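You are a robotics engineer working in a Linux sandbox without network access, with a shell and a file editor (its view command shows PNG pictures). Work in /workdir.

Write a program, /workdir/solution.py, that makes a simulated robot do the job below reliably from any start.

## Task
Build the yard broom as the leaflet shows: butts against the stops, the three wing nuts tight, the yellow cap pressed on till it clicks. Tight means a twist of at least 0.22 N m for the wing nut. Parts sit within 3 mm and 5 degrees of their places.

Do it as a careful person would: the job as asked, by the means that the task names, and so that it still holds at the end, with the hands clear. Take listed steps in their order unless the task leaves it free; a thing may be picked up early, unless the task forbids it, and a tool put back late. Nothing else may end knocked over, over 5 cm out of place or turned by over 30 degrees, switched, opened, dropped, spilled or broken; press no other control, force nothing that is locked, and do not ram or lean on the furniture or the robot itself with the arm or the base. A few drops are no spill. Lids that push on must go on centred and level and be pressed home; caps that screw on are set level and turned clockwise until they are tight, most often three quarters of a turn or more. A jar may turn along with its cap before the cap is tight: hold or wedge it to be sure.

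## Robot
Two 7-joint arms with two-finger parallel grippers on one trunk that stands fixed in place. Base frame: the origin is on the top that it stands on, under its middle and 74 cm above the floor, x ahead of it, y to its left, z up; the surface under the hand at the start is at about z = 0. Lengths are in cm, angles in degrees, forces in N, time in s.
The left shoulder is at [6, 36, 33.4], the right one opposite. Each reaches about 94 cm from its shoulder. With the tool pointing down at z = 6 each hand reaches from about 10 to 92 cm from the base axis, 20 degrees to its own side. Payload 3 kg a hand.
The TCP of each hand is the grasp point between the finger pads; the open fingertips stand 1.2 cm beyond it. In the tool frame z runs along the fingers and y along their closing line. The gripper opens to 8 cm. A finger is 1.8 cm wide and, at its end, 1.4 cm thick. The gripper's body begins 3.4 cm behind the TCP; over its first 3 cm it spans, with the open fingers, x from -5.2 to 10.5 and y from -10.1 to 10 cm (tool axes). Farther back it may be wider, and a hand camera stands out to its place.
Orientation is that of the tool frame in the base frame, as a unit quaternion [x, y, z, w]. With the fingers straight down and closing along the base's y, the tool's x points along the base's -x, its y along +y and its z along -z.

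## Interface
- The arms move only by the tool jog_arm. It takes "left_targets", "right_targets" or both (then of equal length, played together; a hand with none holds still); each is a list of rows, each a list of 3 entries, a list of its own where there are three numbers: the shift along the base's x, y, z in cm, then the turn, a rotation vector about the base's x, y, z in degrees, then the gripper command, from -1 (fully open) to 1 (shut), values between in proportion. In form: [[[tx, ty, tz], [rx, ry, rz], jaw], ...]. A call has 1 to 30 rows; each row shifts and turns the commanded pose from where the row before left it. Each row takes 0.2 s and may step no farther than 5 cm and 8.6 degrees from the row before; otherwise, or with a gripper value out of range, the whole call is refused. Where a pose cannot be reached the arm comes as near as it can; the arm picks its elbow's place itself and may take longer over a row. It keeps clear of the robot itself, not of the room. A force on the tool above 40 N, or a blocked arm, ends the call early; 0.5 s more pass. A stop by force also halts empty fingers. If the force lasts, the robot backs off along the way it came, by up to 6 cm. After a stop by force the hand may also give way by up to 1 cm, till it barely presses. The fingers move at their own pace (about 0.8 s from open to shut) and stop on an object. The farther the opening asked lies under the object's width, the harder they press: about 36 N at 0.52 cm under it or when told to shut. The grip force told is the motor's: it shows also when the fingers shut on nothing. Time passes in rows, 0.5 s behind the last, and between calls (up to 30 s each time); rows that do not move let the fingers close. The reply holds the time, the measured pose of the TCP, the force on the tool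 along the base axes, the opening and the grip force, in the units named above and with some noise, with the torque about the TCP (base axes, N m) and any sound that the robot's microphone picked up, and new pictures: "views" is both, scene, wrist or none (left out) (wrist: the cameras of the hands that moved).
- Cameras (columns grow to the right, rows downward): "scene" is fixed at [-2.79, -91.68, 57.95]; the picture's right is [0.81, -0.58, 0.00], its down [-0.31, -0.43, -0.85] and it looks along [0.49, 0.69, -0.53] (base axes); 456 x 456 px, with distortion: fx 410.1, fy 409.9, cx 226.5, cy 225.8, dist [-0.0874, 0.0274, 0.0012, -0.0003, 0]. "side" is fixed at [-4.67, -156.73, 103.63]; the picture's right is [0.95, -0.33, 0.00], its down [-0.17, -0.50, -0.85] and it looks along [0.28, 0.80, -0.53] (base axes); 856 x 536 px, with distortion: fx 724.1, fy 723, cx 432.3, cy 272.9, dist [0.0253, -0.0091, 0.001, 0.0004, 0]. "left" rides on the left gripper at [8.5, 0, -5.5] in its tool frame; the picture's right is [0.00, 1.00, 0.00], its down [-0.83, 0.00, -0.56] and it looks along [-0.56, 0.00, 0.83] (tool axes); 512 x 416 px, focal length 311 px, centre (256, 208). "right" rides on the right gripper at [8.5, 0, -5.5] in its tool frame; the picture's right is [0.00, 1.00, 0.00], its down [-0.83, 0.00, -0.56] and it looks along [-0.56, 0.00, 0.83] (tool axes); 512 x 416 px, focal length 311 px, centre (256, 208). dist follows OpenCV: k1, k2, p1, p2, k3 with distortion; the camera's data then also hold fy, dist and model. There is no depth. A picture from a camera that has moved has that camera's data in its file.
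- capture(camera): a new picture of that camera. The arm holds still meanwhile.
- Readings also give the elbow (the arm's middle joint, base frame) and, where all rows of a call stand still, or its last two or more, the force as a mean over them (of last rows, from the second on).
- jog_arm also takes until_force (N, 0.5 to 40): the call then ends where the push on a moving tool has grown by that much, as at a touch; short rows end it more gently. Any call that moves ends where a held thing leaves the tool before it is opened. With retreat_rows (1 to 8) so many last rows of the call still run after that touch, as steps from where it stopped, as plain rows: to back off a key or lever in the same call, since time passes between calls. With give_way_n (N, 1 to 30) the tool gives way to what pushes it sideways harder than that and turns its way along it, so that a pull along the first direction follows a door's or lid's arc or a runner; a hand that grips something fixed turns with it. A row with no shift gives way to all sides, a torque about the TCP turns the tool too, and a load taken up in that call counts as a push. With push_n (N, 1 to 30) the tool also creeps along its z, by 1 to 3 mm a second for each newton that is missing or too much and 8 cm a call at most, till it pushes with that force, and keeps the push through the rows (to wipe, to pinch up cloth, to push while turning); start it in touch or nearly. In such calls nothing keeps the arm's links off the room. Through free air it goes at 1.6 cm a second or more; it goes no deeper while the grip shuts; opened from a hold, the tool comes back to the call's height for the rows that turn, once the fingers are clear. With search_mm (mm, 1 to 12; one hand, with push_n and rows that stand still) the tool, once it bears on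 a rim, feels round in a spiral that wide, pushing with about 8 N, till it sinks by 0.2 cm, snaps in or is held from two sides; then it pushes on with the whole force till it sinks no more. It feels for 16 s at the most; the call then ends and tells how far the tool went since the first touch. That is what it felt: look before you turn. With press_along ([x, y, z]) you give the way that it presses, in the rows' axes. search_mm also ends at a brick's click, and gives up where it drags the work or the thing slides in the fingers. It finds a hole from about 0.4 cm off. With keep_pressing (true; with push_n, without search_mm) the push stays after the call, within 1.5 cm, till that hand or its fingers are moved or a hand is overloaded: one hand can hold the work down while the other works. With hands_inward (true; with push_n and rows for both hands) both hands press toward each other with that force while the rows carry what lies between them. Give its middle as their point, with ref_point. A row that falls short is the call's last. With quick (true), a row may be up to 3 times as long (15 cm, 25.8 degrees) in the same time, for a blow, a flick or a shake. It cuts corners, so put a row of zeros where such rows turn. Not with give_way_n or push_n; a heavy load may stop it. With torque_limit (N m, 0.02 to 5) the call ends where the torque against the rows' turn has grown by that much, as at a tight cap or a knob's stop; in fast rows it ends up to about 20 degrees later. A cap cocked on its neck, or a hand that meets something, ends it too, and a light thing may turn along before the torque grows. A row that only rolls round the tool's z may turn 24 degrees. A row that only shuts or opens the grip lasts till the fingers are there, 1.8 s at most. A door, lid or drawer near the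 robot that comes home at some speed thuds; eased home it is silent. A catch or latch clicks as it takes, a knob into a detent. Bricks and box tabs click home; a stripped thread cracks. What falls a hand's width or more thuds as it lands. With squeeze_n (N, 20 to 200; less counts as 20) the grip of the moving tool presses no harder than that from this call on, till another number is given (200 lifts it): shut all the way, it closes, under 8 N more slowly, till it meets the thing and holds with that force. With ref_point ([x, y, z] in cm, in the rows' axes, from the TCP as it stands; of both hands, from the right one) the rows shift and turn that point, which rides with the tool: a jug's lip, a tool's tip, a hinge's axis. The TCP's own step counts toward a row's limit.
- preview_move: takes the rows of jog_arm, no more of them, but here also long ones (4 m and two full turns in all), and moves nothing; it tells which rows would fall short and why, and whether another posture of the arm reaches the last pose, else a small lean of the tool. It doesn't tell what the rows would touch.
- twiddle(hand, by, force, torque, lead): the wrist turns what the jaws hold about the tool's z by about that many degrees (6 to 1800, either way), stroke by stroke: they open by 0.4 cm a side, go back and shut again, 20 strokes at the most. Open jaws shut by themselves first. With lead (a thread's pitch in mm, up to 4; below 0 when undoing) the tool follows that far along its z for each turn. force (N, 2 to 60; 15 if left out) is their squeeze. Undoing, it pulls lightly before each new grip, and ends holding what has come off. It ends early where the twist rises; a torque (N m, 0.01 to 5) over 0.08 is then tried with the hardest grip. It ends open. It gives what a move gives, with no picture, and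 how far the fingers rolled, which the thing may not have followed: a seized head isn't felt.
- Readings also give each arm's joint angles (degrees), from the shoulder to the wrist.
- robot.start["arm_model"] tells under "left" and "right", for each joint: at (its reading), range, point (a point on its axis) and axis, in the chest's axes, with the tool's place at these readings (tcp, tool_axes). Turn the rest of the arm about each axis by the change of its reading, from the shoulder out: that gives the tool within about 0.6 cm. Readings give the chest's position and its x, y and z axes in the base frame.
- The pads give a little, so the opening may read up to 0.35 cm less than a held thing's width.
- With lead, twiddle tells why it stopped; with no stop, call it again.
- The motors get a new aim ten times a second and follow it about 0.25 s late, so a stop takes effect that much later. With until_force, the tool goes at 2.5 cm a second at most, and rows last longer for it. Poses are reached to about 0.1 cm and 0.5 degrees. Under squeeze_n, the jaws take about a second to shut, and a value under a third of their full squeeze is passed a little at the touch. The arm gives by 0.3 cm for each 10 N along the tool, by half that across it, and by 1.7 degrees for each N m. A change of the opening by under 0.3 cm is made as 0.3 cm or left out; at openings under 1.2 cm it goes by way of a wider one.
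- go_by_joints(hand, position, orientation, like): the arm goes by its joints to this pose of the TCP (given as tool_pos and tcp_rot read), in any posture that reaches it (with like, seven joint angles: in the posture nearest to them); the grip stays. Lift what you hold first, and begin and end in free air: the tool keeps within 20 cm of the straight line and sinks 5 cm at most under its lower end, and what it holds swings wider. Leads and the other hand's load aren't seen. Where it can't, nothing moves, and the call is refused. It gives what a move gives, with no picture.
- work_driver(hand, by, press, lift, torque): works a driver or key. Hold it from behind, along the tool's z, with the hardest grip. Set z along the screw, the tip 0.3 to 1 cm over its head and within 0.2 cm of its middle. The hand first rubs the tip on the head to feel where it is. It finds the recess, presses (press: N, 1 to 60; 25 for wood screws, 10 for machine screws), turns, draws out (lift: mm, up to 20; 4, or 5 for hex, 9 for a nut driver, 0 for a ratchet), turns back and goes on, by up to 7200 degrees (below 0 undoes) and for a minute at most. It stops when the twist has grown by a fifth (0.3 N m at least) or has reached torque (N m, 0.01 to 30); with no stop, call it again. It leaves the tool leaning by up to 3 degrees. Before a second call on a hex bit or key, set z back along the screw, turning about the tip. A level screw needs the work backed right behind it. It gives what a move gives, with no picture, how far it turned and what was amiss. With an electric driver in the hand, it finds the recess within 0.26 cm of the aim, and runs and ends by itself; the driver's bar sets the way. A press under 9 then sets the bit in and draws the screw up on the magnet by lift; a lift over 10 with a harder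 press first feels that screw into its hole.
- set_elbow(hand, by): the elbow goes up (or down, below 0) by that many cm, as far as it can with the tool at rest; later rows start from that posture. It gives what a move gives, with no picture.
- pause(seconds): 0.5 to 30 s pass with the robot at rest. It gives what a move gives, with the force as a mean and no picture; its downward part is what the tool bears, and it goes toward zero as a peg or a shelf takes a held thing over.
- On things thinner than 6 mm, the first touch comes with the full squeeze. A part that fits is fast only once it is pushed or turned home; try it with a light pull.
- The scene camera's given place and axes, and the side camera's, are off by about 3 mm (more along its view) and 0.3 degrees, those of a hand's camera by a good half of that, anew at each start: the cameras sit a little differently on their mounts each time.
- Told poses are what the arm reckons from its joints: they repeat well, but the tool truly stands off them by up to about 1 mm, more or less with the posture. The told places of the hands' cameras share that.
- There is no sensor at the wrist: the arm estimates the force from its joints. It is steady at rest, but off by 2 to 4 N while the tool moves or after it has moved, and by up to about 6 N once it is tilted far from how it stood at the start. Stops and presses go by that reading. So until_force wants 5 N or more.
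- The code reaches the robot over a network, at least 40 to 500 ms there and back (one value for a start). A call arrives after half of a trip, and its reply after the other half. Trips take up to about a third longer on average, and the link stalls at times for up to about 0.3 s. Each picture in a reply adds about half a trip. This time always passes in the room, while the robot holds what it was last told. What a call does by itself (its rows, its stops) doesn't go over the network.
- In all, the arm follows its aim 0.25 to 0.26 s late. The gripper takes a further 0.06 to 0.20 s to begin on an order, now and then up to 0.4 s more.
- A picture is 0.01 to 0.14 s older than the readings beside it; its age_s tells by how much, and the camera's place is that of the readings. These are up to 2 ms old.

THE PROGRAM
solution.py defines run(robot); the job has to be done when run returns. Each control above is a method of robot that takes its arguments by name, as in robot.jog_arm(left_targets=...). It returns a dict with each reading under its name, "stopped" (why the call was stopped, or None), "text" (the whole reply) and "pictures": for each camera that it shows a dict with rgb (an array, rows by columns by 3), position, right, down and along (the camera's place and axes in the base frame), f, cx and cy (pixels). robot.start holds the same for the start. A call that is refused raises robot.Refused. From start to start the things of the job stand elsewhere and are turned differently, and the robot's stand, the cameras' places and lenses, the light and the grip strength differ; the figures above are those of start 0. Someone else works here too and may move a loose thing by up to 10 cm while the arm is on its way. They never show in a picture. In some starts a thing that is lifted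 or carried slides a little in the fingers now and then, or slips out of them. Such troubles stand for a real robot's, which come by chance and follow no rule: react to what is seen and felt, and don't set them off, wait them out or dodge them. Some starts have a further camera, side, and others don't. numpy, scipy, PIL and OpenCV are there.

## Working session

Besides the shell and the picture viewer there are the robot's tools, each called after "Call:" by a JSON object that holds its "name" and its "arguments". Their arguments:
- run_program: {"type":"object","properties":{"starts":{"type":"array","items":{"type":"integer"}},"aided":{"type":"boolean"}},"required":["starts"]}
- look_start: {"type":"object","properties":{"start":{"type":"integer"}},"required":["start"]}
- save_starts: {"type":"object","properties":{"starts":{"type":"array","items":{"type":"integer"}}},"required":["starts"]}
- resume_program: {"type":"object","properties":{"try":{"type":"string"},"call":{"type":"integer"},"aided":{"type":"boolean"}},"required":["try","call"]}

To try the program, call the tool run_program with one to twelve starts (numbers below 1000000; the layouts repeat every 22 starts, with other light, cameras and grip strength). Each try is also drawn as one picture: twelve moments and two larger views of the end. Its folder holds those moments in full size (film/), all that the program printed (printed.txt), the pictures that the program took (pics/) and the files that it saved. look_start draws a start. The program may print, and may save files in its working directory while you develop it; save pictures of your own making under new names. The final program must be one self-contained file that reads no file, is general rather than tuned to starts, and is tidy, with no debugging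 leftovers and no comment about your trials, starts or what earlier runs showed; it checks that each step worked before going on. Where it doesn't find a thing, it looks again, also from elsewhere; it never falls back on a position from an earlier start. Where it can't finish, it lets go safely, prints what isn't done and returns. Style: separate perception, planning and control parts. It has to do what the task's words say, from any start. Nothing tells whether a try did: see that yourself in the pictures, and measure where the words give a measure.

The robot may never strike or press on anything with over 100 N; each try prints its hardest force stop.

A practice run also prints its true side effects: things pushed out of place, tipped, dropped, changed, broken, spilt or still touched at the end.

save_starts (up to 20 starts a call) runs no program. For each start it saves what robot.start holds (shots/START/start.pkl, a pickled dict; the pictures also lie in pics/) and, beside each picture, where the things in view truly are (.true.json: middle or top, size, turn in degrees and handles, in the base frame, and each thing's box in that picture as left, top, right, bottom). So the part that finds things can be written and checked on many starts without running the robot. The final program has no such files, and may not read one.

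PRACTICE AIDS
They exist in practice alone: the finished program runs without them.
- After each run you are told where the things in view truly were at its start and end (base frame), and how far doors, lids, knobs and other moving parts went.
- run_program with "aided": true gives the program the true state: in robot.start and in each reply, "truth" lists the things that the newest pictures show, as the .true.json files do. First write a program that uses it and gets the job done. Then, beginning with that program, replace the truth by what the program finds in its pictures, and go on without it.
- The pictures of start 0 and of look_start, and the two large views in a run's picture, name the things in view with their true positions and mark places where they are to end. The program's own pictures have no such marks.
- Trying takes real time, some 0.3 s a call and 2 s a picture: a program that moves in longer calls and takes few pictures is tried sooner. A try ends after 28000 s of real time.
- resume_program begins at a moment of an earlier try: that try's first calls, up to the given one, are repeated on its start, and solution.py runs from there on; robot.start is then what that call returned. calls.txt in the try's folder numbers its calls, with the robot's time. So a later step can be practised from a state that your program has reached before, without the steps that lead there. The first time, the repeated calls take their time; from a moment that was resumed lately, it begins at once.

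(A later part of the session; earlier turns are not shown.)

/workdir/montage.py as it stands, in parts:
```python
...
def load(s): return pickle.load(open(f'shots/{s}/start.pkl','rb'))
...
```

```bash
cd /workdir && cat src/p40_plan.py
```

```text
# ======================================================================================
# Planning. A stance is a tool pose as six numbers: x, y, z, yaw, pitch and roll.
# ======================================================================================

Solid = namedtuple("Solid", "low high pad", defaults=[0.0])
Kind = namedtuple("Kind", "name solids shape find grasps rests", defaults=[None] * 4)
Grasp = namedtuple("Grasp", "tool width opening cost exact")
Transfer = namedtuple("Transfer", "arm grasp target")

FINGERTIP = 1.2
HOVER = 7.0


class Thing:
    """Something on the table. It is fitted once it has its place in the broom."""

    def __init__(self, kind, pose):
        self.kind, self.pose, self.fitted = kind, pose, False


def corners(solid):
    return np.array(list(itertools.product(*zip(np.subtract(solid.low, solid.pad), np.add(solid.high, solid.pad)))))


def balls(solids, spacing=1.5):
    """Rows of x, y, z and radius that fill these solids."""
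    return np.array([(*point, solid.pad) for solid in solids for point in itertools.product(
        *(np.linspace(a, b, int(np.ceil((b - a) / spacing)) + 1) for a, b in zip(solid.low, solid.high)))])


def moved(pose, body):
    return np.column_stack([pose(body[:, :3]), body[:, 3]])


@functools.lru_cache(maxsize=None)
def gripper_balls(opening):
    inner = opening / 2
    fingers = [Solid((-0.9, min(side * a, side * b), z0), (0.9, max(side * a, side * b), z1)) for side in (1, -1)
               for a, b, z0, z1 in ((inner, inner + 1.4, -0.6, FINGERTIP), (inner + 0.3, inner + 2.3, -3.4, -1.8))]
    housing = [Solid((-1.6, -8.6, -8.9), (1.6, 8.6, -4.9), 1.5), Solid((-5.2, -1.8, -8.5), (-5.2, 1.8, -4.5)),
               Solid((9.23, 0, -6.58), (9.23, 0, -6.58), 1.85), Solid((4, 0, -9), (8, 0, -9), 1.2),
               Solid((0, 0, -22), (0, 0, -14), 6.0)]
    return np.vstack([balls(fingers, 1.0), balls(housing, 2.0)])


class Obstacles:
    """The solids of some things. The arms shun the robot's own parts by a little more."""

    def __init__(self, things):
        pairs = [(thing, solid) for thing in things for solid in thing.kind.solids]
        self.things = [thing for thing, _ in pairs]
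        self.axes = np.array([thing.pose.R for thing in self.things]).reshape(-1, 3, 3)
        self.centres = np.array([t.pose(np.add(s.low, s.high) / 2) for t, s in pairs]).reshape(-1, 3)
        self.halves = np.array([np.subtract(s.high, s.low) / 2 for _, s in pairs]).reshape(-1, 3)
        self.pads = np.array([solid.pad for _, solid in pairs])
        self.shunned = np.array([3.0 * (thing.kind is ARM_BASE) for thing in self.things])
        self.spans = np.einsum("nij,nj->ni", np.abs(self.axes), self.halves) + (self.pads + self.shunned)[:, None]

    def near(self, body, margin, shy=False):
        """The things that come nearer to these balls than the margin."""
        reach = body[:, 3].max() + margin
        low, high = body[:, :3].min(0) - reach, body[:, :3].max(0) + reach
        found = []
        for n in np.flatnonzero(np.all((self.centres + self.spans > low) & (self.centres - self.spans < high), 1)):
            outside = np.maximum(np.abs((body[:, :3] - self.centres[n]) @ self.axes[n]) - self.halves[n], 0)
            gap = np.min(np.sqrt(np.einsum("ij,ij->i", outside, outside)) - body[:, 3])
            if gap - self.pads[n] - shy * self.shunned[n] < margin and self.things[n] not in found:
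                found.append(self.things[n])
        return found


def stance_axes(stances):
    return Rotation.from_euler("ZYX", stances[..., 3:] * (1, -1, 1), degrees=True).as_matrix() * (-1, 1, -1)


def stance_pose(stance):
    return Pose(stance[:3], stance_axes(stance))


def raised(stance, by):
    return stance + (0, 0, by, 0, 0, 0)


def between(a, b, step, angle):
    """The stances that lead evenly from a to b in steps no longer than these, b among them."""
    change = b - a
    count = max(np.linalg.norm(change[:3]) / step, (np.hypot(*change[3:5]) + abs(change[5])) / angle, 1)
    return np.linspace(a, b, int(np.ceil(count - 1e-9)) + 1)[1:]


class Arm:
    """What one arm can reach with its elbow up."""
    UPPER, FORE, WRIST, HAND = 32.66, 39.28, 8.8, 20.7

    def __init__(self, side, model, chest):
        self.side = side
        self.shoulder = np.add(chest, model["point"][0])
        self.mid_roll, self.half_roll = np.mean(model["range"][6]), np.ptp(model["range"][6]) / 2
        self.least_stretch = 21.5

    def stance(self, pose):
        """The stance of a tool pose, with the yaw that lies in the range of the last joint."""
        yaw, pitch, roll = Rotation.from_matrix(pose.R * (-1, 1, -1)).as_euler("ZYX", degrees=True)
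        middle = heading(pose.p - self.shoulder) + self.mid_roll
        return np.array([*pose.p, middle + wrap(yaw - middle), -pitch, roll])

    def ease(self, stances):
        """How far the worst of these stances is from the arm's limits; below zero it is out of reach."""
        stances = np.atleast_2d(stances)
        axes = stance_axes(stances)
        along = axes[:, :, 2]
        hub = stances[:, :3] - self.HAND * along - self.shoulder
        offset = unit(hub * (1, 1, 0))
        for _ in range(3):
            wrist = hub - self.WRIST * offset
            stretch, outward = np.linalg.norm(wrist, axis=1), unit(wrist * (1, 1, 0))
            bend = np.arccos(np.clip((self.FORE ** 2 + stretch ** 2 - self.UPPER ** 2) / (2 * self.FORE * stretch), -1, 1))
            slope = (np.arcsin(wrist[:, 2] / stretch) - bend - np.radians(12.1))[:, None]
            forearm = np.cos(slope) * outward + np.sin(slope) * EZ
            cosine = np.sum(forearm * along, 1)
            offset = unit(forearm - cosine[:, None] * along)
        roll = np.degrees(np.arctan2(np.sum(offset * axes[:, :, 1], 1), -np.sum(offset * axes[:, :, 0], 1)))
        twist = np.degrees(np.arccos(np.clip(np.sum(offset * np.cross(forearm, np.cross(outward, EZ)) * -1, 1), -1, 1)))
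        return min(np.min(stretch) - self.least_stretch, 69.5 - np.max(stretch),
                   np.min(np.hypot(wrist[:, 0], wrist[:, 1])) - 13.0,
                   (np.degrees(np.arccos(np.max(cosine))) - 14.0) / 2, (100.0 - np.max(twist)) / 5,
                   (self.half_roll - 8.0 - np.max(np.abs(wrap(-roll - self.mid_roll)))) / 4)


def lowest_corner(pitch):
    """How far the lower corner of a fingertip lies under the TCP."""
    return FINGERTIP * np.cos(np.radians(pitch)) + 0.9 * abs(np.sin(np.radians(pitch)))


def grasp_in(pose, tool, width, opening, cost=0.0, exact=True):
    """A grasp whose tool pose is given in the base frame, of a thing with this pose."""
    return Grasp(pose.inv() @ tool, width, opening, cost, exact)


def shell_grasps(pose):
    return [Grasp(tool_pose((2.3, 0, SHELL_FLOOR + 0.12 + FINGERTIP), yaw), 3.34, 5.0, 0, True) for yaw in (0, 180)]


def cover_grasps(pose):
    """By the knob; the exact ones bring a hole into the camera's view."""
    return [Grasp(tool_pose((KNOB_X, y, COVER_THICK + 0.15 + FINGERTIP), yaw), KNOB_WIDTH, 3.5, 0, y * yaw < 0)
            for y in (0, 4.2, -4.2) for yaw in (90, -90)]


def bar_grasps(pose):
    return [Grasp(tool_pose((0, y, FINGERTIP - BAR_THICK - 0.35), yaw), 2 * BAR_HALF[0], 4.2, 0, y * yaw < 0)
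            for y in (0, 4.2, -4.2) for yaw in (90, -90)]


def bundle_grasps(pose):
    """The exact ones have the tie in the camera's view."""
    return [Grasp(tool_pose((x, 0, FINGERTIP - 0.65), yaw), width, width + 1.3, abs(x - 17) / 2, yaw == 0 and 12 < x < 17)
            for x, width in ((16, 2.1), (13.5, 2.0), (22, 2.3), (7.5, 1.8), (3, 1.8)) for yaw in (0, 180)]


def handle_grasps(pose):
    return [Grasp(tool_pose((x, 0, FINGERTIP - 0.9), yaw), 2 * HANDLE_RADIUS, 4.0, abs(x - 15) / 4, yaw == 0 and x < 10)
            for x in (9.6, 15, 18.5) for yaw in (0, 180)]


def washer_grasps(pose):
    depth = min(WASHER_THICK + 0.3, pose.p[2] - 0.03)
    return [Grasp(tool_pose((0, 0, FINGERTIP - depth), yaw), 2 * WASHER_RADIUS, 3.4, 0, True) for yaw in (0, 180)]


def is_upright(pose, axis):
    return pose.R[2, axis] > 0.7


def grip_grasps(pose):
    width = 2 * GRIP_RADIUS
    if not is_upright(pose, 0):
        return [Grasp(tool_pose((x, 0, FINGERTIP - 1.1), yaw), width, 4.6, abs(x - 6) / 2, yaw == 0 and x == 6)
                for x in (6.0, 2.5, 9.5) for yaw in (0, 180)]
    return [grasp_in(pose, tool_pose(pose(x * EX), yaw, pitch), width, 5.0, cost, False)
            for x, pitch, cost in ((9.6, 0, 0), (9.0, 50, 0), (9.0, -60, 1)) for yaw in range(0, 360, 30)]


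def cap_grasps(pose):
    width = 2 * CAP_RADIUS
    if not is_upright(pose, 0):
        return [Grasp(tool_pose((1.3, 0, FINGERTIP - 1.05), yaw), width, 4.2, 0, yaw == 0) for yaw in (0, 180)]
    return [grasp_in(pose, tool_pose(pose.p + (lowest_corner(pitch) + 0.2) * EZ, yaw, pitch), width, 4.2, 0, False)
            for pitch in (0, -45, 28) for yaw in range(0, 360, 30)]


def nut_grasps(pose):
    """An upright nut is taken by its boss, a lying one by the tips of its wings, or along its thread."""
    if is_upright(pose, 2):
        return [Grasp(tool_pose((0, 0, FINGERTIP + 0.15), yaw), 2 * BOSS_RADIUS, 2.8, 0, True) for yaw in (0, 180)]
    thread, floor = heading(pose.R[:, 2]), pose.p[2] - BOSS_RADIUS
    span, grasps = 3.4 * np.hypot(*pose.R[:2, 0]), []
    for yaw, pitch in ((thread + 180, 20), (thread, -40), (thread + 180, 0), (thread, 0)):
        tips = pose(1.45 * EZ) * (1, 1, 0) + 0.012 * abs(pitch) * level(thread)
        tool = tool_pose(tips + (floor + 0.08 + lowest_corner(pitch)) * EZ, yaw, pitch)
        grasps.append(grasp_in(pose, tool, span, 4.6, 0, False))
    for yaw in (thread + 90, thread - 90):
        tool = tool_pose(pose(0.8 * EZ) * (1, 1, 0) + (floor + 0.1 + FINGERTIP) * EZ, yaw)
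        grasps.append(grasp_in(pose, tool, 1.6, 3.0, 4, False))
    return grasps


def rests_level(height):
    return lambda thing: [(Pose(height * EZ), 0)]


def grip_rests(thing):
    """How a thing may be set down, each way with its cost. The grip is safest on its side."""
    return [(Pose(GRIP_RADIUS * EZ), 0)] + [(standing((0, 0, 0)), 30)] * int(is_upright(thing.pose, 0))


def cap_rests(thing):
    if is_upright(thing.pose, 0):
        return [(Pose(1.36 * EZ, turn(-17 * EY)), 0), (standing((0, 0, 0)), 30)]
    return [(Pose(CAP_RADIUS * EZ), 0)]


def nut_rests(thing):
    """A nut that is let go with a lean of some 20 degrees drops on its underside."""
    if is_upright(thing.pose, 2):
        return [(Pose(), 0)]
    level_pose = Pose(R=turn(-heading(thing.pose.R[:, 2]) * EZ) @ thing.pose.R)
    return [(Pose(0.26 * EZ, turn(-68 * EY)) @ level_pose, 0), (level_pose.shifted(BOSS_RADIUS * EZ), 30)]


def rod(start, end, radius):
    return Solid((start + 0.6 * radius, 0, 0), (end - 0.6 * radius, 0, 0), radius)


def plate(top):
    return [Solid((-7.4, -12, 0), (1.5, 12, top)), Solid((1.5, -8.5, 0), (4.5, 8.5, top)),
            Solid((4.5, -4.5, 0), (7.4, 4.5, top))]


SHELL = Kind("shell", plate(SHELL_FLOOR)
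             + [Solid((-7.4, -10, 0), (0.8, 10, STOP_TOP)), Solid((1.2, -1.7, 0), (7.2, 1.7, 1.9))]
             + [Solid(stud + STUD_RADIUS * EZ, stud + (STUD_TOP - STUD_RADIUS) * EZ, STUD_RADIUS) for stud in STUDS],
             shell_shape, find_shells, shell_grasps, rests_level(0))
COVER = Kind("cover", plate(COVER_THICK) + [Solid((KNOB_X - 0.8, -5.9, 0), (KNOB_X + 0.8, 5.9, KNOB_TOP))],
             cover_shape, find_covers, cover_grasps, rests_level(0))
BAR = Kind("clamp bar", [Solid((-1.3, -11.8, -BAR_THICK), (1.3, 11.8, 0))],
           bar_shape, find_bars, bar_grasps, rests_level(BAR_THICK))
BUNDLE = Kind("bundle", [rod(0, 9.5, BUTT_RADIUS), rod(9, 21, 1.12), rod(20, BUNDLE_LENGTH, 1.4)],
              bundle_shape, find_bundles, bundle_grasps, lambda thing: [(BUNDLE_REST, 0)])
HANDLE = Kind("handle", [rod(0, HANDLE_STEP, HANDLE_RADIUS), rod(HANDLE_STEP - 1, HANDLE_LENGTH, SPIGOT_RADIUS)],
              handle_shape, find_handles, handle_grasps, rests_level(HANDLE_RADIUS))
WASHER = Kind("washer", [Solid((-0.9, -0.9, -WASHER_THICK), (0.9, 0.9, 0))],
              washer_shape, None, washer_grasps, rests_level(WASHER_THICK))
NUT = Kind("wing nut", [Solid((-0.6, -0.6, 0), (0.6, 0.6, BOSS_HEIGHT)), Solid((-1.5, 0, 1.0), (1.5, 0, 1.7), 0.2)],
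           nut_shape, None, nut_grasps, nut_rests)
GRIP = Kind("grip", [rod(0, GRIP_LENGTH, GRIP_RADIUS)], grip_shape, find_grips, grip_grasps, grip_rests)
CAP = Kind("cap", [Solid((0.7, -0.7, -0.7), (1.6, 0.7, 0.7), 0.7), rod(2.3, CAP_LENGTH, 0.9)],
           cap_shape, find_caps, cap_grasps, cap_rests)
TRAY = Kind("tray", [Solid((-4.8, -13.5, 0), (4.8, 13.5, TRAY_TOP))]
            + [Solid((0.9, y - 0.5, 0), (5.0, y + 0.5, 2.0)) for y in (-7, 7)]
            + [Solid((x - 1.5, y - 0.35, 0), (x + 1.5, y + 0.35, 1.7)) for x, y, _ in WASHERS_ON_TRAY],
            tray_shape, find_trays)
LEAFLET = Kind("leaflet", [Solid((0, -LEAFLET_HALF, -16), (32, LEAFLET_HALF, 0), 0.3)])
STAND = Kind("stand", [Solid((-5, -6, 0), (5, 3, 27), 2.0)])
WALL = Kind("wall", [Solid((0, -200, 0), (20, 200, 150))])
ARM_BASE = Kind("robot", [Solid((0, 0, 0), (0, 0, 45), 7.5), Solid((-16, -6.5, 0), (-3, 6.5, 1), 3.0)])
POLE = Kind("pole", [Solid((-4, 0, 0), (0, 0, 60), 5.5)])
IDLE_HAND = Kind("idle hand", [Solid((-4, -9, -25), (9, 9, 0), 2.0)])
# The room that the broom takes, and that which the hands need round and over it.
HEAD_ROOM = Kind("head", plate(STUD_TOP))
FAN_ROOM = Kind("fan", [Solid((x - 7, -half, 0), (x, half, 3)) for x, half in zip(range(-7, -35, -7), (11, 12, 13, 14.3))])
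LANE_ROOM = Kind("lane", [Solid((7, -3.5, 0), (50, 3.5, 3))])
HAND_ROOM = Kind("hands", [Solid((-19, -20, 6), (6, 20, 25)), Solid((6, -10, 6), (48, 10, 25))])


def slot(number):
    """Where a bundle lies in the shell: the grooves fan out from a point on the handle's side."""
    return (Pose.flat(FAN_CENTRE, 0, SHELL_FLOOR + BUTT_RADIUS, 180 + (number - 3.5) * FAN_STEP)
            @ Pose(STOP_RADIUS * EX))


class Workshop:
    """What is known of the table, and the plans that follow from it."""

    def __init__(self, arms):
        self.arms = arms
        self.parts = []
        self.fixtures = [Thing(ARM_BASE, Pose(arm.shoulder * (1, 1, 0))) for arm in arms]
        self.fixtures += [Thing(POLE, Pose()), Thing(WALL, Pose((87.5, 0, 0)))]
        self.site = None

    def all(self, kind):
        return [thing for thing in self.parts + self.fixtures if thing.kind is kind]

    def loose(self, kind):
        return [thing for thing in self.all(kind) if not thing.fitted]

    def one(self, kind):
        return self.all(kind)[0]

    def obstacles(self, *but):
        return Obstacles([thing for thing in self.parts + self.fixtures if thing not in but])

    def rooms(self, *kinds):
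        return [Thing(kind, self.site) for kind in kinds]

    def choose_site(self):
        """The shell's pose from which both arms do the whole job best, with least to clear away."""
        key_points = np.array([slot(0)(15 * EX), slot(7)(15 * EX), *STUDS, (11, 0, 0), (28, 0, 0), (42, 0, 0)])
        shell, bundles = self.one(SHELL), self.all(BUNDLE)
        bases = np.array([arm.shoulder[:2] for arm in self.arms])
        least = np.array([[arm.least_stretch + 9.5] for arm in self.arms])
        row = np.mean([bundle.pose.R[:, 0] for bundle in bundles], axis=0)
        choices = []
        for x, y, yaw in itertools.product(range(26, 48), range(-30, 70, 2), (*range(78, 103, 4), *range(-102, -77, 4))):
            pose = Pose.flat(x, y, 0, yaw)
            radii = np.linalg.norm(pose(key_points)[:, :2] - bases[:, None], axis=-1)
            ease = np.minimum(np.minimum(radii - least, 75 - radii), radii[::-1] - 24)
            both = max(min(ease[a, 4], ease[1 - a, -2:].min()) for a in (0, 1))
            cost = -3 * min(ease.max(0).min(), both, 3) + 1.5 * (row @ pose.R[:, 0] > 0) + abs(wrap(yaw - 90, 180)) / 20
            choices.append((cost, pose))
        fixed, loose = Obstacles(self.fixtures), Obstacles([t for t in self.parts if t is not shell])
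        head, fan, lane, hands = (balls(kind.solids, 2.5) for kind in (HEAD_ROOM, FAN_ROOM, LANE_ROOM, HAND_ROOM))
        best = (np.inf, None)
        for cost, pose in sorted(choices, key=lambda choice: choice[0]):
            if cost > best[0]:
                break
            if not fixed.near(moved(pose, np.vstack([head, fan, lane])), 1.2) and not fixed.near(moved(pose, hands), 1.0):
                cost += len(loose.near(moved(pose, head), 1.5)) + 0.3 * len(loose.near(moved(pose, fan), 0.5))
                best = min(best, (cost, pose), key=lambda choice: choice[0])
        if best[1] is None:
            raise Trouble("there is no room to build the broom")
        self.site = best[1]

    def allows(self, arm, tool, opening, obstacles):
        """Whether the arm can come down to this tool pose from above."""
        stance = arm.stance(tool)
        body = moved(tool, gripper_balls(round(opening, 1)))
        return (np.min(body[:, 2] - body[:, 3]) > -0.05 and arm.ease([stance, raised(stance, HOVER)]) > 0
                and not obstacles.near(body, 0.1, shy=True))

    def picks(self, thing, pose, exact=False):
        """The arms and grasps by which a thing at this pose can be taken."""
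        obstacles = self.obstacles(thing)
        return [(arm, grasp) for grasp in thing.kind.grasps(pose) for arm in self.arms
                if (grasp.exact or not exact) and self.allows(arm, pose @ grasp.tool, grasp.opening, obstacles)]

    def effort(self, transfer, pose):
        """What a transfer of a thing from this pose costs: a poor grasp, much turning, a strained arm."""
        arm, grasp, target = transfer
        start, goal = arm.stance(pose @ grasp.tool), arm.stance(target @ grasp.tool)
        return grasp.cost + abs(goal[3] - start[3]) / 60 - min(arm.ease([start, goal]), 6.0)

    def deliveries(self, thing, pose, targets):
        """The ways to bring a thing from this pose to one of its places in the broom, best first."""
        fixed = Obstacles(self.fixtures)
        ways = [Transfer(arm, grasp, target) for arm, grasp in self.picks(thing, pose, exact=True) for target in targets
                if self.allows(arm, target @ grasp.tool, grasp.opening, fixed)]
        return sorted(ways, key=lambda way: self.effort(way, pose))

    def parkings(self, thing, picks, suits=lambda pose: True):
        """Ways to set a thing down clear of all else and of the broom, where it can be taken again."""
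        others = self.obstacles(thing)
        reserved = Obstacles(self.rooms(HEAD_ROOM, FAN_ROOM, LANE_ROOM))
        body, middle = balls(thing.kind.solids, 2.5), np.mean(balls(thing.kind.solids)[:, :3], axis=0)
        here, choices = thing.pose(middle), []
        for rest, cost in thing.kind.rests(thing):
            rest = rest.shifted(-rest(middle) * (1, 1, 0))
            now = heading((thing.pose.R @ rest.R.T)[:, 1]) - 90
            for x, y, yaw in itertools.product(range(18, 76, 3), range(-60, 96, 3), range(-180, 180, 30)):
                choices.append((cost + np.hypot(x - here[0], y - here[1]) / 6 + abs(yaw) / 45, x, y, now + yaw, rest))
        for _, x, y, yaw, rest in sorted(choices, key=lambda choice: choice[0]):
            target = Pose.flat(x, y, 0, yaw) @ rest
            footprint = moved(target, body)
            if reserved.near(footprint, 2.0) or others.near(footprint, 3.2 if footprint[:, 2].max() < 6 else 9.0):
                continue
            ways = [Transfer(arm, grasp, target) for arm, grasp in picks
                    if self.allows(arm, (target @ grasp.tool).shifted(0.1 * EZ), grasp.opening, others)]
            if ways and self.picks(thing, target) and suits(target):
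                yield from sorted(ways, key=lambda way: self.effort(way, thing.pose))[:2]

    def routes(self, arm, start, goal, opening, load, obstacles):
        """Ways from one stance to another, clear of the obstacles: up, across, by a hub if need be, down."""
        hand = gripper_balls(round(opening, 1))

        def clear(stances, margin):
            stances = np.vstack([stances[:1]] + [between(a, b, 2.5, 6.0) for a, b in zip(stances, stances[1:])])
            if arm.ease(stances[1:]) < min(0.0, arm.ease(start) - 1.0):
                return False
            axes = stance_axes(stances)
            for body, shy in ((load, False), (hand, True)):
                if body is not None:
                    points = (body[:, :3] @ axes.transpose(0, 2, 1) + stances[:, None, :3]).reshape(-1, 3)
                    swept = np.column_stack([points, np.tile(body[:, 3], len(stances))])
                    if np.min(swept[:, 2] - swept[:, 3]) < min(margin, 0.5) or obstacles.near(swept, margin, shy):
                        return False
            return True

        crossings = [[start, goal]]
        for x, y in itertools.product(range(30, 62, 6), range(-48, 84, 8)):
            hub = np.array([x, y, 0, *(start + goal)[3:] / 2])
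            crossings += [[start, hub, goal], [start, np.r_[hub[:3], start[3:]], np.r_[hub[:3], goal[3:]], goal]]
        choices = [(2 * rise + 3 * len(way) + np.linalg.norm(np.diff(np.array(way)[:, :2], axis=0), axis=1).sum(), rise, way)
                   for way in crossings for rise in (0, 3, 7, 12, 20)]
        for _, rise, way in sorted(choices, key=lambda choice: choice[0])[:400]:
            way = np.array(way)
            way[:, 2] = max(start[2], goal[2]) + rise
            if clear(way, 0.8):
                yield [*way, goal]

    def viewpoints(self, arm, point, distance, near, pitches=(0, -20)):
        """Stances from which the hand camera has a point well in view, those like a given stance first."""
        sight = np.array([8.5, 0, -5.5]) + distance * unit((-0.42, 0, 0.91))
        stances = []
        for yaw, pitch in itertools.product(near[3] + np.arange(0, 360, 20), pitches):
            tool = tool_pose(point, yaw, pitch)
            stances.append(arm.stance(tool.shifted(-tool.R @ sight)))
        stances = [stance for stance in stances if arm.ease(stance) > 1.0]
        return sorted(stances, key=lambda s: np.linalg.norm((s - near) * (1, 1, 1, 0.3, 0.5, 0.5)))
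```

```bash
cd /workdir && cat dev/explib.py dev/tl.py dev/vis.py; cat tmp/p.py; ls runs runs/004_start0 runs/006_start0 runs/007_start3; cat solution.py | head -80
```

```text
import numpy as np, cv2, pickle, os
from scipy.spatial.transform import Rotation as Rot
np.set_printoptions(precision=2,suppress=True,linewidth=200)
DOWN=Rot.from_quat([0,1,0,0])
def ori(yaw=0,pitch=0,roll=0):
    """pitch>0: fingers point ahead (away from camera side)"""
    return Rot.from_euler('z',yaw,degrees=True)*Rot.from_euler('y',-pitch,degrees=True)*Rot.from_euler('x',roll,degrees=True)*DOWN
class X:
    def __init__(s,robot):
        s.robot=robot; s.last=robot.start; s.k=0
        s.st={h:[np.array(robot.start[h+'_tool_pos']),Rot.from_quat(robot.start[h+'_tcp_rot']),-1 if robot.start[h+'_width']>7.9 else 1] for h in('left','right')}
    def pose(s,h): return np.array(s.last[h+'_tool_pos']),Rot.from_quat(s.last[h+'_tcp_rot'])
    def sync(s,h): s.st[h][:2]=s.pose(h)
    def go(s,h,p=None,R=None,jaw=None,step=4.5,astep=8,quiet=False,**kw):
        p0,R0,j0=s.st[h]; p=p0 if p is None else np.array(p,float); R=R0 if R is None else R; jaw=j0 if jaw is None else jaw
        d=p-p0; rv=np.degrees((R*R0.inv()).as_rotvec())
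        n=int(max(1,np.ceil(np.linalg.norm(d)/step),np.ceil(np.linalg.norm(rv)/astep)))
        rows=[[list(d/n),list(rv/n),float(jaw)]]*n
        s.st[h]=[p,R,jaw]
        while rows:
            r=s.robot.jog_arm(**{h+'_targets':rows[:30]},**kw); rows=rows[30:]; s.last=r
            if r['stopped']: s.sync(h); break
        if not quiet or r['stopped']:
            pm,Rm=s.pose(h)
            print(f"{r['clock']:.1f}",h,p,'err',pm-p,np.degrees((Rm*R.inv()).as_rotvec()),'F',r[h+'_wrist_force'],'w',r[h+'_width'],r[h+'_grip_force'],r['stopped'] or '',r.get('sound') or '')
        return r
    def by(s,h,d,**kw): return s.go(h,s.st[h][0]+np.array(d,float),**kw)
    def jaw(s,h,width,**kw): return s.go(h,jaw=1-width/4,**kw)
    def shot(s,h,name=None):
        r=s.robot.capture(camera=h)
        P=dict(r['pictures'][h]); name=name or f's{s.k:02d}'; s.k+=1
        if h in s.st:
            P['tool_p'],R=s.pose(h); P['tool_R']=R.as_matrix(); P['width']=s.last[h+'_width']; P['hand']=h
        P['truth']=r.get('truth')
        pickle.dump(P,open(name+'.pkl','wb'))
        return r
    def look(s,h,target,dist,yaw=0,pitch=0,name=None,px=(256,170)):
        R=ori(yaw,pitch); a=np.radians(34.2)
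        C=np.array([[0,1,0],[-np.cos(a),0,-np.sin(a)],[-np.sin(a),0,np.cos(a)]]).T
        d=C@np.array([(px[0]-256)/311,(px[1]-208)/311,1]); d/=np.linalg.norm(d)
        p=np.array(target)-R.apply(np.array([8.5,0,-5.5])+dist*d)
        s.go(h,p,R); return s.shot(h,name)
import sys; sys.path.insert(0,'/workdir/dev')
from prog import *
import prog, pickle, glob, time
from vis import L, mont
np.set_printoptions(precision=3,suppress=True,linewidth=200)
def draw(view,items,sc=1,box=None,gain=1.0):
    im=np.clip(view.rgb*gain,0,255).astype(np.uint8)
    im[view.clear==0]//=2
    if sc!=1: im=cv2.resize(im,None,fx=sc,fy=sc,interpolation=cv2.INTER_CUBIC)
    for k,(shape,pose) in enumerate(items):
        pts=gather(shape(pose.inv()(view.eye.p)))[0]
        for u,v in view.project(pose(pts)):
            if abs(u)<3000 and abs(v)<3000:
                if sc>1: cv2.circle(im,(int((u+.5)*sc),int((v+.5)*sc)),1,[(255,0,0),(0,255,0),(255,0,255)][k%3],-1)
                elif 0<=u<511 and 0<=v<415: im[int(v+.5),int(u+.5)]=[(255,0,0),(0,255,0),(255,0,255)][k%3]
    if box is not None:
        b=[max(int(x*sc),0) for x in box]; im=im[b[1]:b[3],b[0]:b[2]]
    return im
def around(view,p,r): 
    u,v=view.project(p); u=np.clip(u,r,512-r); v=np.clip(v,r,416-r); return (u-r,v-r,u+r,v+r)
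def survey_views(run):
    Ps=[L(run,f'sv{k}') for k in range(8)]; cams={h:Camera() for h in('left','right')}
    for h in cams: calibrate(cams[h],[P for P in Ps if P['hand']==h],8.0)
    return [View(P,cams[P['hand']],8.0) for P in Ps]
RUNS=[f'005_start{s}' for s in (1,2,3,6,7,10,12,16)]
f=lambda p:f'({p.p[0]:.2f},{p.p[1]:.2f},{p.p[2]:.2f} y{p.yaw:.1f} t{np.degrees(np.arcsin(p.R[2,0])):.1f},{np.degrees(np.arcsin(np.clip(p.R[2,1],-1,1))):.1f})'
_c={}
def closeup(name,run='004_start0'):
    P=L(run,name); h=P['hand']
    if (run,h) not in _c:
        c=Camera(); calibrate(c,[pickle.load(open(f'/workdir/shots/{run.split("start")[1]}/start.pkl','rb'))['pictures'][h]],8.0); _c[run,h]=c
    return View(P,_c[run,h],P['width'])
import pickle, numpy as np, cv2
np.set_printoptions(precision=3,suppress=True,linewidth=200)
def L(run,name): return pickle.load(open(f'/workdir/runs/{run}/{name}.pkl','rb'))
def mont(ims, cols, out='/workdir/tmp/m.png',scale=1):
    if scale!=1: ims=[cv2.resize(i,None,fx=scale,fy=scale,interpolation=cv2.INTER_CUBIC if scale>1 else cv2.INTER_AREA) for i in ims]
    h=max(i.shape[0] for i in ims); w=max(i.shape[1] for i in ims)
    rows=(len(ims)+cols-1)//cols
    M=np.zeros((rows*h,cols*w,3),np.uint8)
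    for k,i in enumerate(ims):
        r,c=divmod(k,cols); M[r*h:r*h+i.shape[0],c*w:c*w+i.shape[1]]=i
    cv2.imwrite(out,M[...,::-1])
from scipy.spatial.transform import Rotation as Rot
def cam(P,corr=None):
    C=np.stack([P['right'],P['down'],P['along']],1); u,_,vt=np.linalg.svd(C); C=u@vt; p=np.array(P['position'],float)
    if corr is not None:
        p=p+C@corr[:3]; C=C@Rot.from_rotvec(np.radians(corr[3:6])).as_matrix()
    return C,p
def proj(P,X,corr=None):
    C,p=cam(P,corr); q=(np.asarray(X)-p)@C
    return q[...,:2]/q[...,2:]*P['f']+[P['cx'],P['cy']]
def ortho(P,o,ex,ey,xr,yr,res,corr=None,grid=1,gain=1):
    xs=np.arange(xr[0],xr[1],res); ys=np.arange(yr[1],yr[0],-res)
    X=np.array(o)+xs[None,:,None]*np.array(ex)+ys[:,None,None]*np.array(ey)
    uv=proj(P,X,corr).astype(np.float32)
    im=cv2.remap(P['rgb'],uv[...,0],uv[...,1],cv2.INTER_CUBIC)
    im=np.clip(im*float(gain),0,255).astype(np.uint8)
    if grid:
        for x in np.arange(np.ceil(xr[0]/grid)*grid,xr[1],grid):
            u=int(round((x-xr[0])/res))
            cv2.putText(im,f'{x:g}',(u-5,10),0,0.35,(255,255,0),1)
            for y in np.arange(np.ceil(yr[0]/grid)*grid,yr[1],grid):
                v=int(round((yr[1]-y)/res)); im[max(v-1,0):v+1,max(u-1,0):u+1]=(255,0,0)
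        for y in np.arange(np.ceil(yr[0]/grid)*grid,yr[1],grid):
            v=int(round((yr[1]-y)/res)); cv2.putText(im,f'{y:g}',(0,v+4),0,0.35,(255,255,0),1)
    return im
def ax(yaw):
    a=np.radians(yaw); return np.array([np.cos(a),np.sin(a),0]),np.array([-np.sin(a),np.cos(a),0])
import sys; sys.path.insert(0,'/workdir/dev')
from tl import *
st=pickle.load(open('shots/0/start.pkl','rb'))
arms=[Arm(s,st['arm_model'][s],st['chest position']) for s in('left','right')]
print([(a.shoulder,a.mid_roll,a.half_roll) for a in arms])
a=arms[0]
for r in (28,30,32,40,60,76,79): print(r,[round(a.ease(np.array([6+r,36,z,0,0,0.])),1) for z in(2,9,20,40)])
print([(y,round(a.ease(np.array([56,36,5,y,0,0.])),1)) for y in range(-220,140,20)])
print([(y,round(a.ease(np.array([56,36,5,y,-45,0.])),1)) for y in range(-220,140,20)])
print([(y,round(a.ease(np.array([56,36,5,y,30,0.])),1)) for y in range(-220,140,20)])
for run in RUNS:
    V=survey_views(run); w=Workshop(arms)
    for k in (SHELL,COVER,BUNDLE,HANDLE,GRIP,CAP,BAR): w.parts+=[Thing(k,p) for p in k.find(V)]
    w.fixtures+=[Thing(TRAY,find_trays(V)[0]),Thing(LEAFLET,find_leaflets(V)[0]@Pose(R=turn(-LEAFLET_LEAN*EY)))]
    wy=find_wall(V,w.one(COVER).pose.p[1]+5); w.fixtures.append(Thing(WALL,Pose.flat(0,wy,0,90)))
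    a.least_stretch=29 if wy<62 else 21.5
    w.fixtures+=[Thing(STAND,Pose(p*(1,1,0))) for p in find_stands(V) if p[1]<w.one(BUNDLE).pose.p[1]]
    t=time.time(); w.choose_site(); print(run,'y0',round(wy-93),'site',f(w.site),round(time.time()-t,1))
    print('   picks',[(t.kind.name,len(w.picks(t,t.pose)),len(w.picks(t,t.pose,True))) for t in w.parts])
    for k in (GRIP,HANDLE):
        t=time.time(); th=w.one(k); p=next(w.parkings(th,w.picks(th,th.pose)),None); print('   park',k.name,p and (p.arm.side,f(p.target),p.arm.stance(th.pose@p.grasp.tool).round(),p.arm.stance(p.target@p.grasp.tool).round()),round(time.time()-t,1))
runs:
003_start0
004_start0
005_start1
005_start10
005_start12
005_start16
005_start2
005_start3
005_start6
005_start7
006_start0
007_start3

runs/004_start0:
bundles.pkl
butts.pkl
calls.txt
chan.pkl
cover.pkl
cover2.pkl
film
film.png
grip.pkl
groove.pkl
handle.pkl
handle1.pkl
handle2.pkl
nutly.pkl
nutly2.pkl
nutup.pkl
nutup2.pkl
pics
printed.txt
shell-100.pkl
shell-50.pkl
shell0.pkl
shell50.pkl
shellF.pkl
shellG.pkl
shellH.pkl
shellT-105.pkl
shellT-15.pkl
shellT-180.pkl
shellT70.pkl
solution.py
sv0.pkl
sv1.pkl
tray.pkl
wall.pkl
washers.pkl

runs/006_start0:
calls.txt
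cap1.pkl
cap2.pkl
film
film.png
fl0.pkl
fl2.pkl
fl4.pkl
fl6.pkl
fl8.pkl
fr4.pkl
fr8.pkl
g1.pkl
g2.pkl
g3.pkl
log.txt
pics
printed.txt
rshell-15.pkl
rshell0.pkl
rshell120.pkl
rshell165.pkl
rshell60.pkl
rshell75.pkl
solution.py

runs/007_start3:
calls.txt
film
film.png
log.txt
pics
printed.txt
solution.py
import sys,re; sys.path.insert(0,'/workdir/dev')
from explib import *
def run(robot):
    sys.stdout=open('log.txt','w')
    x=X(robot)
    x.go('right',[45,-45,40])
    x.go('left',[46,46,20])
    def pv(h,rows):
        r=robot.preview_move(**{h+'_targets':rows}); return r.get(h+' hand would fall short'), r
    p0=np.array([46,46,20.]); base=np.array([6,36,0.]); u=np.array([np.cos(.4),np.sin(.4),0])
    for z in (5,12,22):
      for yaw in (-150,-120,-90,-60,-30,0,23,60,90,120):
        a=base+36*u+[0,0,z]
        rows=[[list(a-p0),[0,0,yaw],-1]]+[[list(-u),[0,0,0],-1]]*22
        t,r=pv('left',rows)
        print('z',z,'yaw',yaw,str(t)[:260] if yaw in(0,) else [37-int(k) for k in re.findall(r'\d+',str(t))[:1]],str(t)[-90:])
    print(r['text'])
    r=robot.jog_arm(left_targets=[[[0,0,0],[0,0,0],-1]],views='wrist'); print(r['text'],list(r['pictures']))
    x.go('left',base+30*u+[0,0,12])
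    for rr in (26,24,22,20,18):
        r=x.go('left',base+rr*u+[0,0,12]); print(r['left_joint angles'],r['left_elbow'])
    x.go('left',base+22*u+[0,0,12])
    for yaw in (90,0,-90,-150,0):
        r=x.go('left',R=ori(yaw)); print(yaw,r['left_joint angles'],r['left_elbow'])
    x.go('left',[40,66,40])
    x.go('right',[45,10,20],ori(60))
    p0=np.array([45,10,20.])
    for y in (20,28,36):
      for yaw in (0,45,90,135,180):
        a=np.array([36,y,6.])
        rows=[[list(a-p0),[0,0,yaw-60],-1]]+[[[-1,0,0],[0,0,0],-1]]*22
        t,r=pv('right',rows); print('right y',y,'yaw',yaw,[37-int(k) for k in re.findall(r'\d+',str(t))[:1]],str(t)[:200])
    sys.stdout.flush()
```

View /workdir/start0/pics/000_side.png

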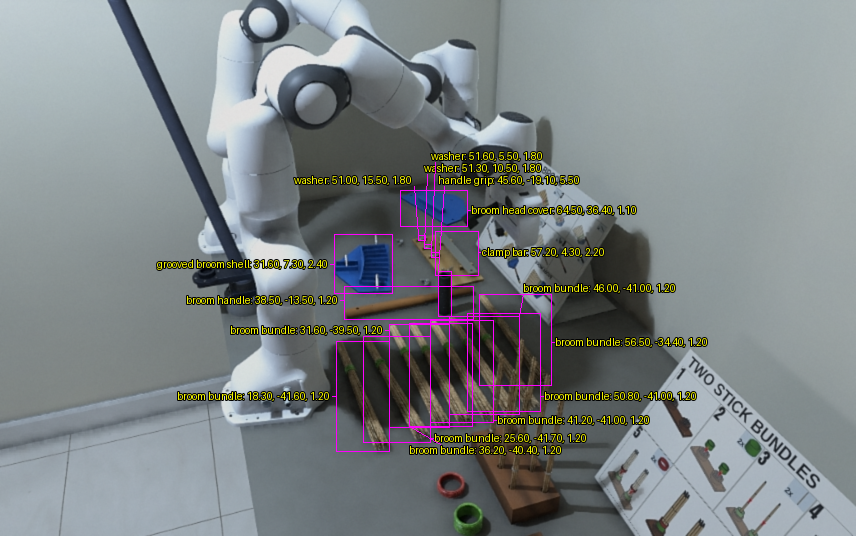

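View /workdir/start0/pics/000_scene.png

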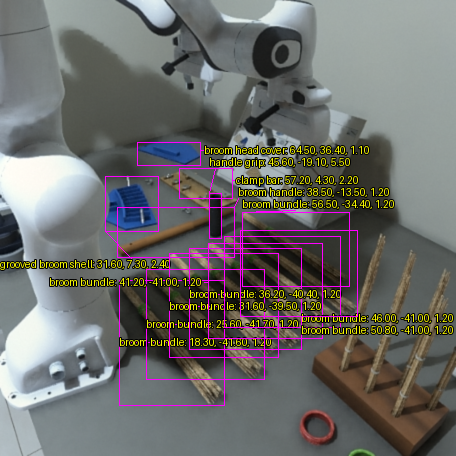

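```bash
cd /workdir && python3 - <<'E'
import pickle,numpy as np
st=pickle.load(open('shots/0/start.pkl','rb'))
for s in('left','right'):
    m=st['arm_model'][s]; print(s,{k:np.round(v,2).tolist() for k,v in m.items()})
print([k for k in st])
print(st['text'][:1500] if 'text' in st else '')
E
cat runs/007_start3/log.txt | cut -c1-220 | head -70; head -5 runs/007_start3/calls.txt
```

```text
3.9 right [ 45. -45.  40.] err [ 0.03  0.05 -0.04] [0.   0.   0.11] F [0.0, 0.0, -1.0] w 8.0 0.0  
5.3 left [46. 46. 20.] err [ 0.04 -0.01 -0.01] [0.   0.23 0.  ] F [-1.5, -0.1, -0.2] w 8.0 0.1  
z 5 yaw -150 [21]  from here; it does with the tool turned by [-7.0, 13.0, 0.0] degrees about the base axes)
z 5 yaw -120 [21]  from here; it does with the tool turned by [-13.0, 8.0, 0.0] degrees about the base axes)
z 5 yaw -90 [21] ulder); short by 0.9 cm and 0.0 degrees; no clear posture reaches the last pose from here)
z 5 yaw -60 [21] ulder); short by 0.9 cm and 0.0 degrees; no clear posture reaches the last pose from here)
z 5 yaw -30 [21] ulder); short by 0.9 cm and 0.0 degrees; no clear posture reaches the last pose from here)
z 5 yaw 0 row 16, 18, 19, 20, 21, 22, 23 (row 16: joint 4 at its end (1 is at the shoulder); short by 0.9 cm and 0.0 degrees; no clear posture reaches the last pose from here) ulder); short by 0.9 cm and 0.0 degrees; no 
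z 5 yaw 23 [21] ulder); short by 0.9 cm and 0.0 degrees; no clear posture reaches the last pose from here)
z 5 yaw 60 [19]  from here; it does with the tool turned by [-8.0, 29.0, 0.0] degrees about the base axes)
z 5 yaw 90 [19] ulder); short by 1.0 cm and 0.0 degrees; no clear posture reaches the last pose from here)
z 5 yaw 120 [19] ulder); short by 1.0 cm and 0.0 degrees; no clear posture reaches the last pose from here)
z 12 yaw -150 [27] e from here; it does with the tool turned by [13.0, 7.0, 0.0] degrees about the base axes)
z 12 yaw -120 [25] e from here; it does with the tool turned by [8.0, 13.0, 0.0] degrees about the base axes)
z 12 yaw -90 [25] ulder); short by 0.9 cm and 0.0 degrees; no clear posture reaches the last pose from here)
z 12 yaw -60 [25] ulder); short by 0.9 cm and 0.0 degrees; no clear posture reaches the last pose from here)
z 12 yaw -30 [25] ulder); short by 0.9 cm and 0.0 degrees; no clear posture reaches the last pose from here)
z 12 yaw 0 row 12, 13, 14, 15, 16, 17, 18, 19, 20, 21, 22, 23 (row 12: joint 4 at its end (1 is at the shoulder); short by 0.9 cm and 0.0 degrees; no clear posture reaches the last pose from here) ulder); short by 0.9 cm
z 12 yaw 23 [25] from here; it does with the tool turned by [-12.0, 28.0, 0.0] degrees about the base axes)
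z 12 yaw 60 [25]  from here; it does with the tool turned by [-13.0, 8.0, 0.0] degrees about the base axes)
z 12 yaw 90 [25] ulder); short by 0.9 cm and 0.0 degrees; no clear posture reaches the last pose from here)
z 12 yaw 120 [25] ulder); short by 0.9 cm and 0.0 degrees; no clear posture reaches the last pose from here)
z 22 yaw -150 [24] from here; it does with the tool turned by [-15.0, 26.0, 0.0] degrees about the base axes)
z 22 yaw -120 [24] from here; it does with the tool turned by [-26.0, 15.0, 0.0] degrees about the base axes)
z 22 yaw -90 [24] from here; it does with the tool turned by [-21.0, 21.0, 0.0] degrees about the base axes)
z 22 yaw -60 [23] ulder); short by 1.2 cm and 0.0 degrees; no clear posture reaches the last pose from here)
z 22 yaw -30 [23] ulder); short by 1.2 cm and 0.0 degrees; no clear posture reaches the last pose from here)
z 22 yaw 0 row 14, 15, 16, 17, 18, 19, 20, 21, 22, 23 (row 14: joint 4 at its end (1 is at the shoulder); short by 1.2 cm and 0.0 degrees; no clear posture reaches the last pose from here; it does with the tool turned by
z 22 yaw 23 [23] ulder); short by 1.2 cm and 0.0 degrees; no clear posture reaches the last pose from here)
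z 22 yaw 60 [23] ulder); short by 1.2 cm and 0.0 degrees; no clear posture reaches the last pose from here)
z 22 yaw 90 [23] ulder); short by 1.2 cm and 0.0 degrees; no clear posture reaches the last pose from here)
z 22 yaw 120 [23] ulder); short by 0.6 cm and 0.0 degrees; no clear posture reaches the last pose from here)
left hand would fall short: row 14, 15, 16, 17, 18, 19, 20, 21, 22, 23 (row 14: joint 2, 4 at its end (1 is at the shoulder); short by 0.6 cm and 0.0 degrees; no clear posture reaches the last pose from here)
clock: 7.4
left_tool_pos: [45.99, 46.0, 19.96]
left_tcp_rot: [0.0, 1.0, 0.0, -0.001]
left_wrist_force: [-2.4, 0.3, -0.7]
left_mean force: [-2.3, 0.22, -0.69]
left_moment: [0.09, -0.19, 0.01]
left_width: 8.0
left_grip_force: 0.0
left_joint angles: [16.7, -12.1, -31.9, 152.5, -10.3, 38.4, -6.5]
left_elbow: [7.51, 40.09, 65.8]
right_tool_pos: [45.02, -44.94, 39.96]
right_tcp_rot: [0.0, 1.0, 0.0, 0.0]
right_wrist_force: [-0.4, -0.2, -0.5]
right_mean force: [-0.48, -0.22, -0.45]
right_moment: [0.07, 0.15, -0.1]
right_width: 8.0
right_grip_force: 0.1
right_joint angles: [9.4, -30.2, -19.0, 136.8, -9.9, 72.2, -4.1]
right_elbow: [-2.58, -40.08, 64.59]
left joints allow a turn about the tool's z of: [240.0, -130.0]
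chest position: [-0.01, 0.02, 33.42]
chest axes: [[1.0, 0.0, 0.0], [0.0, 1.0, 0.0], [0.0, 0.0, 1.0]] ['left']
8.8 left [33.63 47.68 12.  ] err [-0.03 -0.   -0.05] [ 0.   -0.23  0.  ] F [-0.2, -1.4, 0.4] w 8.0 0.1  
9.9 left [29.95 46.12 12.  ] err [ 1.84  0.76 -0.02] [-0.    0.   -0.11] F [-0.4, -0.9, -1.3] w 8.0 0.1  
[23.6, -28.1, -64.0, 173.6, -54.4, 31.4, 12.5] [-1.7, 47.49, 63.01]
10.7 left [28.11 45.35 12.  ] err [ 3.7   1.54 -0.01] [-0.    0.   -0.11] F [-0.5, -0.9, -1.2] w 8.0 0.1  
[23.6, -28.1, -64.0, 173.6, -54.3, 31.4, 12.4] [-1.7, 47.49, 63.01]
11.4 left [26.26 44.57 12.  ] err [ 5.55  2.31 -0.01] [-0.    0.   -0.11] F [-0.5, -1.0, -1.3] w 8.0 0.0  
[23.6, -28.1, -64.0, 173.6, -54.3, 31.4, 12.4] [-1.7, 47.49, 63.01]
12.2 left [24.42 43.79 12.  ] err [ 7.39  3.09 -0.01] [-0.    0.   -0.11] F [-0.5, -1.0, -1.3] w 8.0 0.1  
[23.6, -28.1, -64.0, 173.6, -54.3, 31.4, 12.4] [-1.7, 47.49, 63.01]
12.9 left [22.58 43.01 12.  ] err [ 9.23  3.87 -0.01] [-0.    0.   -0.11] F [-0.5, -0.9, -1.3] w 8.0 0.1  
[23.6, -28.1, -64.0, 173.6, -54.3, 31.4, 12.4] [-1.7, 47.49, 63.01]
13.7 left [26.26 44.57 12.  ] err [ 9.21  3.91 -0.03] [-0.11  0.11 -0.11] F [-1.9, -0.7, 0.1] w 8.0 0.0  
16.7 left [26.26 44.57 12.  ] err [ 9.23  3.92 -0.04] [0.   0.16 0.16] F [-1.3, -2.2, -2.5] w 8.0 0.1  
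90 [19.8, -14.5, -51.3, 169.1, -30.2, 23.0, 87.8] [5.4, 43.0, 65.29]
19.6 left [26.26 44.57 12.  ] err [ 9.17  3.88 -0.04] [ 0.    0.11 -0.34] F [0.2, -1.7, -0.1] w 8.0 0.0  
1 3.9 s jog_arm
2 5.3 s jog_arm
3 5.3 s preview_move
4 5.4 s preview_move
5 5.4 s preview_moveTraceback (most recent call last):
  File "<stdin>", line 4, in <module>
    return _wrapfunc(a, 'round', decimals=decimals, out=out)
    return _wrapit(obj, method, *args, **kwds)
    result = getattr(arr, method)(*args, **kwds)
numpy._core._exceptions._UFuncOutputCastingError: Cannot cast ufunc 'multiply' output from dtype('float64') to dtype('bool') with casting rule 'same_kind'
```

```bash
cd /workdir && python3 - <<'E'
import pickle,numpy as np
st=pickle.load(open('shots/0/start.pkl','rb'))
for s in('left','right'):
    m=st['arm_model'][s]; print(s,m)
print([k for k in st])
P=st['pictures']['left']; print({k:v for k,v in P.items() if k!='rgb'})
E
```

```text
left {'at': [21.58, 11.19, 4.06, 110.67, -0.93, 58.15, 26.06], 'range': [[-164.0, 164.0], [-99.0, 99.0], [-164.0, 164.0], [6.0, 174.0], [-164.0, 164.0], [-33.0, 179.0], [-209.0, 119.0]], 'point': [[6.0, 36.0, 0.0], [6.0, 36.0, 0.0], [11.7, 33.74, 31.0], [18.99, 30.23, 29.41], [52.27, 14.11, 16.16], [52.27, 14.11, 16.16], [60.18, 10.25, 5.46]], 'axis': [[0.0, 0.0, -1.0], [0.3679, 0.9299, 0.0], [-0.1805, 0.0714, -0.981], [0.4315, 0.902, -0.0137], [-0.7633, 0.3732, 0.5274], [0.4393, 0.8984, 0.0001], [-0.0003, 0.0, 1.0]], 'slides': [False, False, False, False, False, False, False], 'tcp': [60.18, 10.25, -4.54], 'tool_axes': [[-1.0, 0.0, -0.0003], [0.0, 1.0, 0.0], [0.0003, 0.0, -1.0]]}
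right {'at': [4.51, -1.92, 0.84, 133.71, 0.04, 48.19, 5.3], 'range': [[-164.0, 164.0], [-99.0, 99.0], [-164.0, 164.0], [6.0, 174.0], [-164.0, 164.0], [-33.0, 179.0], [-209.0, 119.0]], 'point': [[6.0, -36.0, 0.0], [6.0, -36.0, 0.0], [4.95, -36.08, 31.59], [13.16, -35.31, 31.86], [47.13, -32.15, 12.42], [47.13, -32.15, 12.42], [55.9, -31.33, 1.72]], 'axis': [[0.0, 0.0, 1.0], [-0.0786, 0.9969, 0.0], [-0.0334, -0.0026, 0.9994], [-0.0932, 0.9957, -0.0005], [0.7423, 0.0691, -0.6665], [-0.0927, 0.9957, 0.0], [0.0002, 0.0, -1.0]], 'slides': [False, False, False, False, False, False, False], 'tcp': [55.9, -31.33, -8.28], 'tool_axes': [[-1.0, -0.0004, -0.0002], [-0.0004, 1.0, 0.0], [0.0002, 0.0, -1.0]]}
['stopped', 'text', 'clock', 'left_tool_pos', 'left_tcp_rot', 'left_wrist_force', 'left_moment', 'left_width', 'left_grip_force', 'left_joint angles', 'left_elbow', 'right_tool_pos', 'right_tcp_rot', 'right_wrist_force', 'right_moment', 'right_width', 'right_grip_force', 'right_joint angles', 'right_elbow', 'chest position', 'chest axes', 'pictures', 'arm_model']
{'position': array([51.74, 10.33, 34.35]), 'right': array([-1.6e-03,  1.0e+00,  2.0e-04]), 'down': array([0.827 , 0.0012, 0.5623]), 'along': array([ 0.5623,  0.0011, -0.827 ]), 'f': 311.0, 'cx': 256.0, 'cy': 208.0, 'age_s': 0.019}
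```

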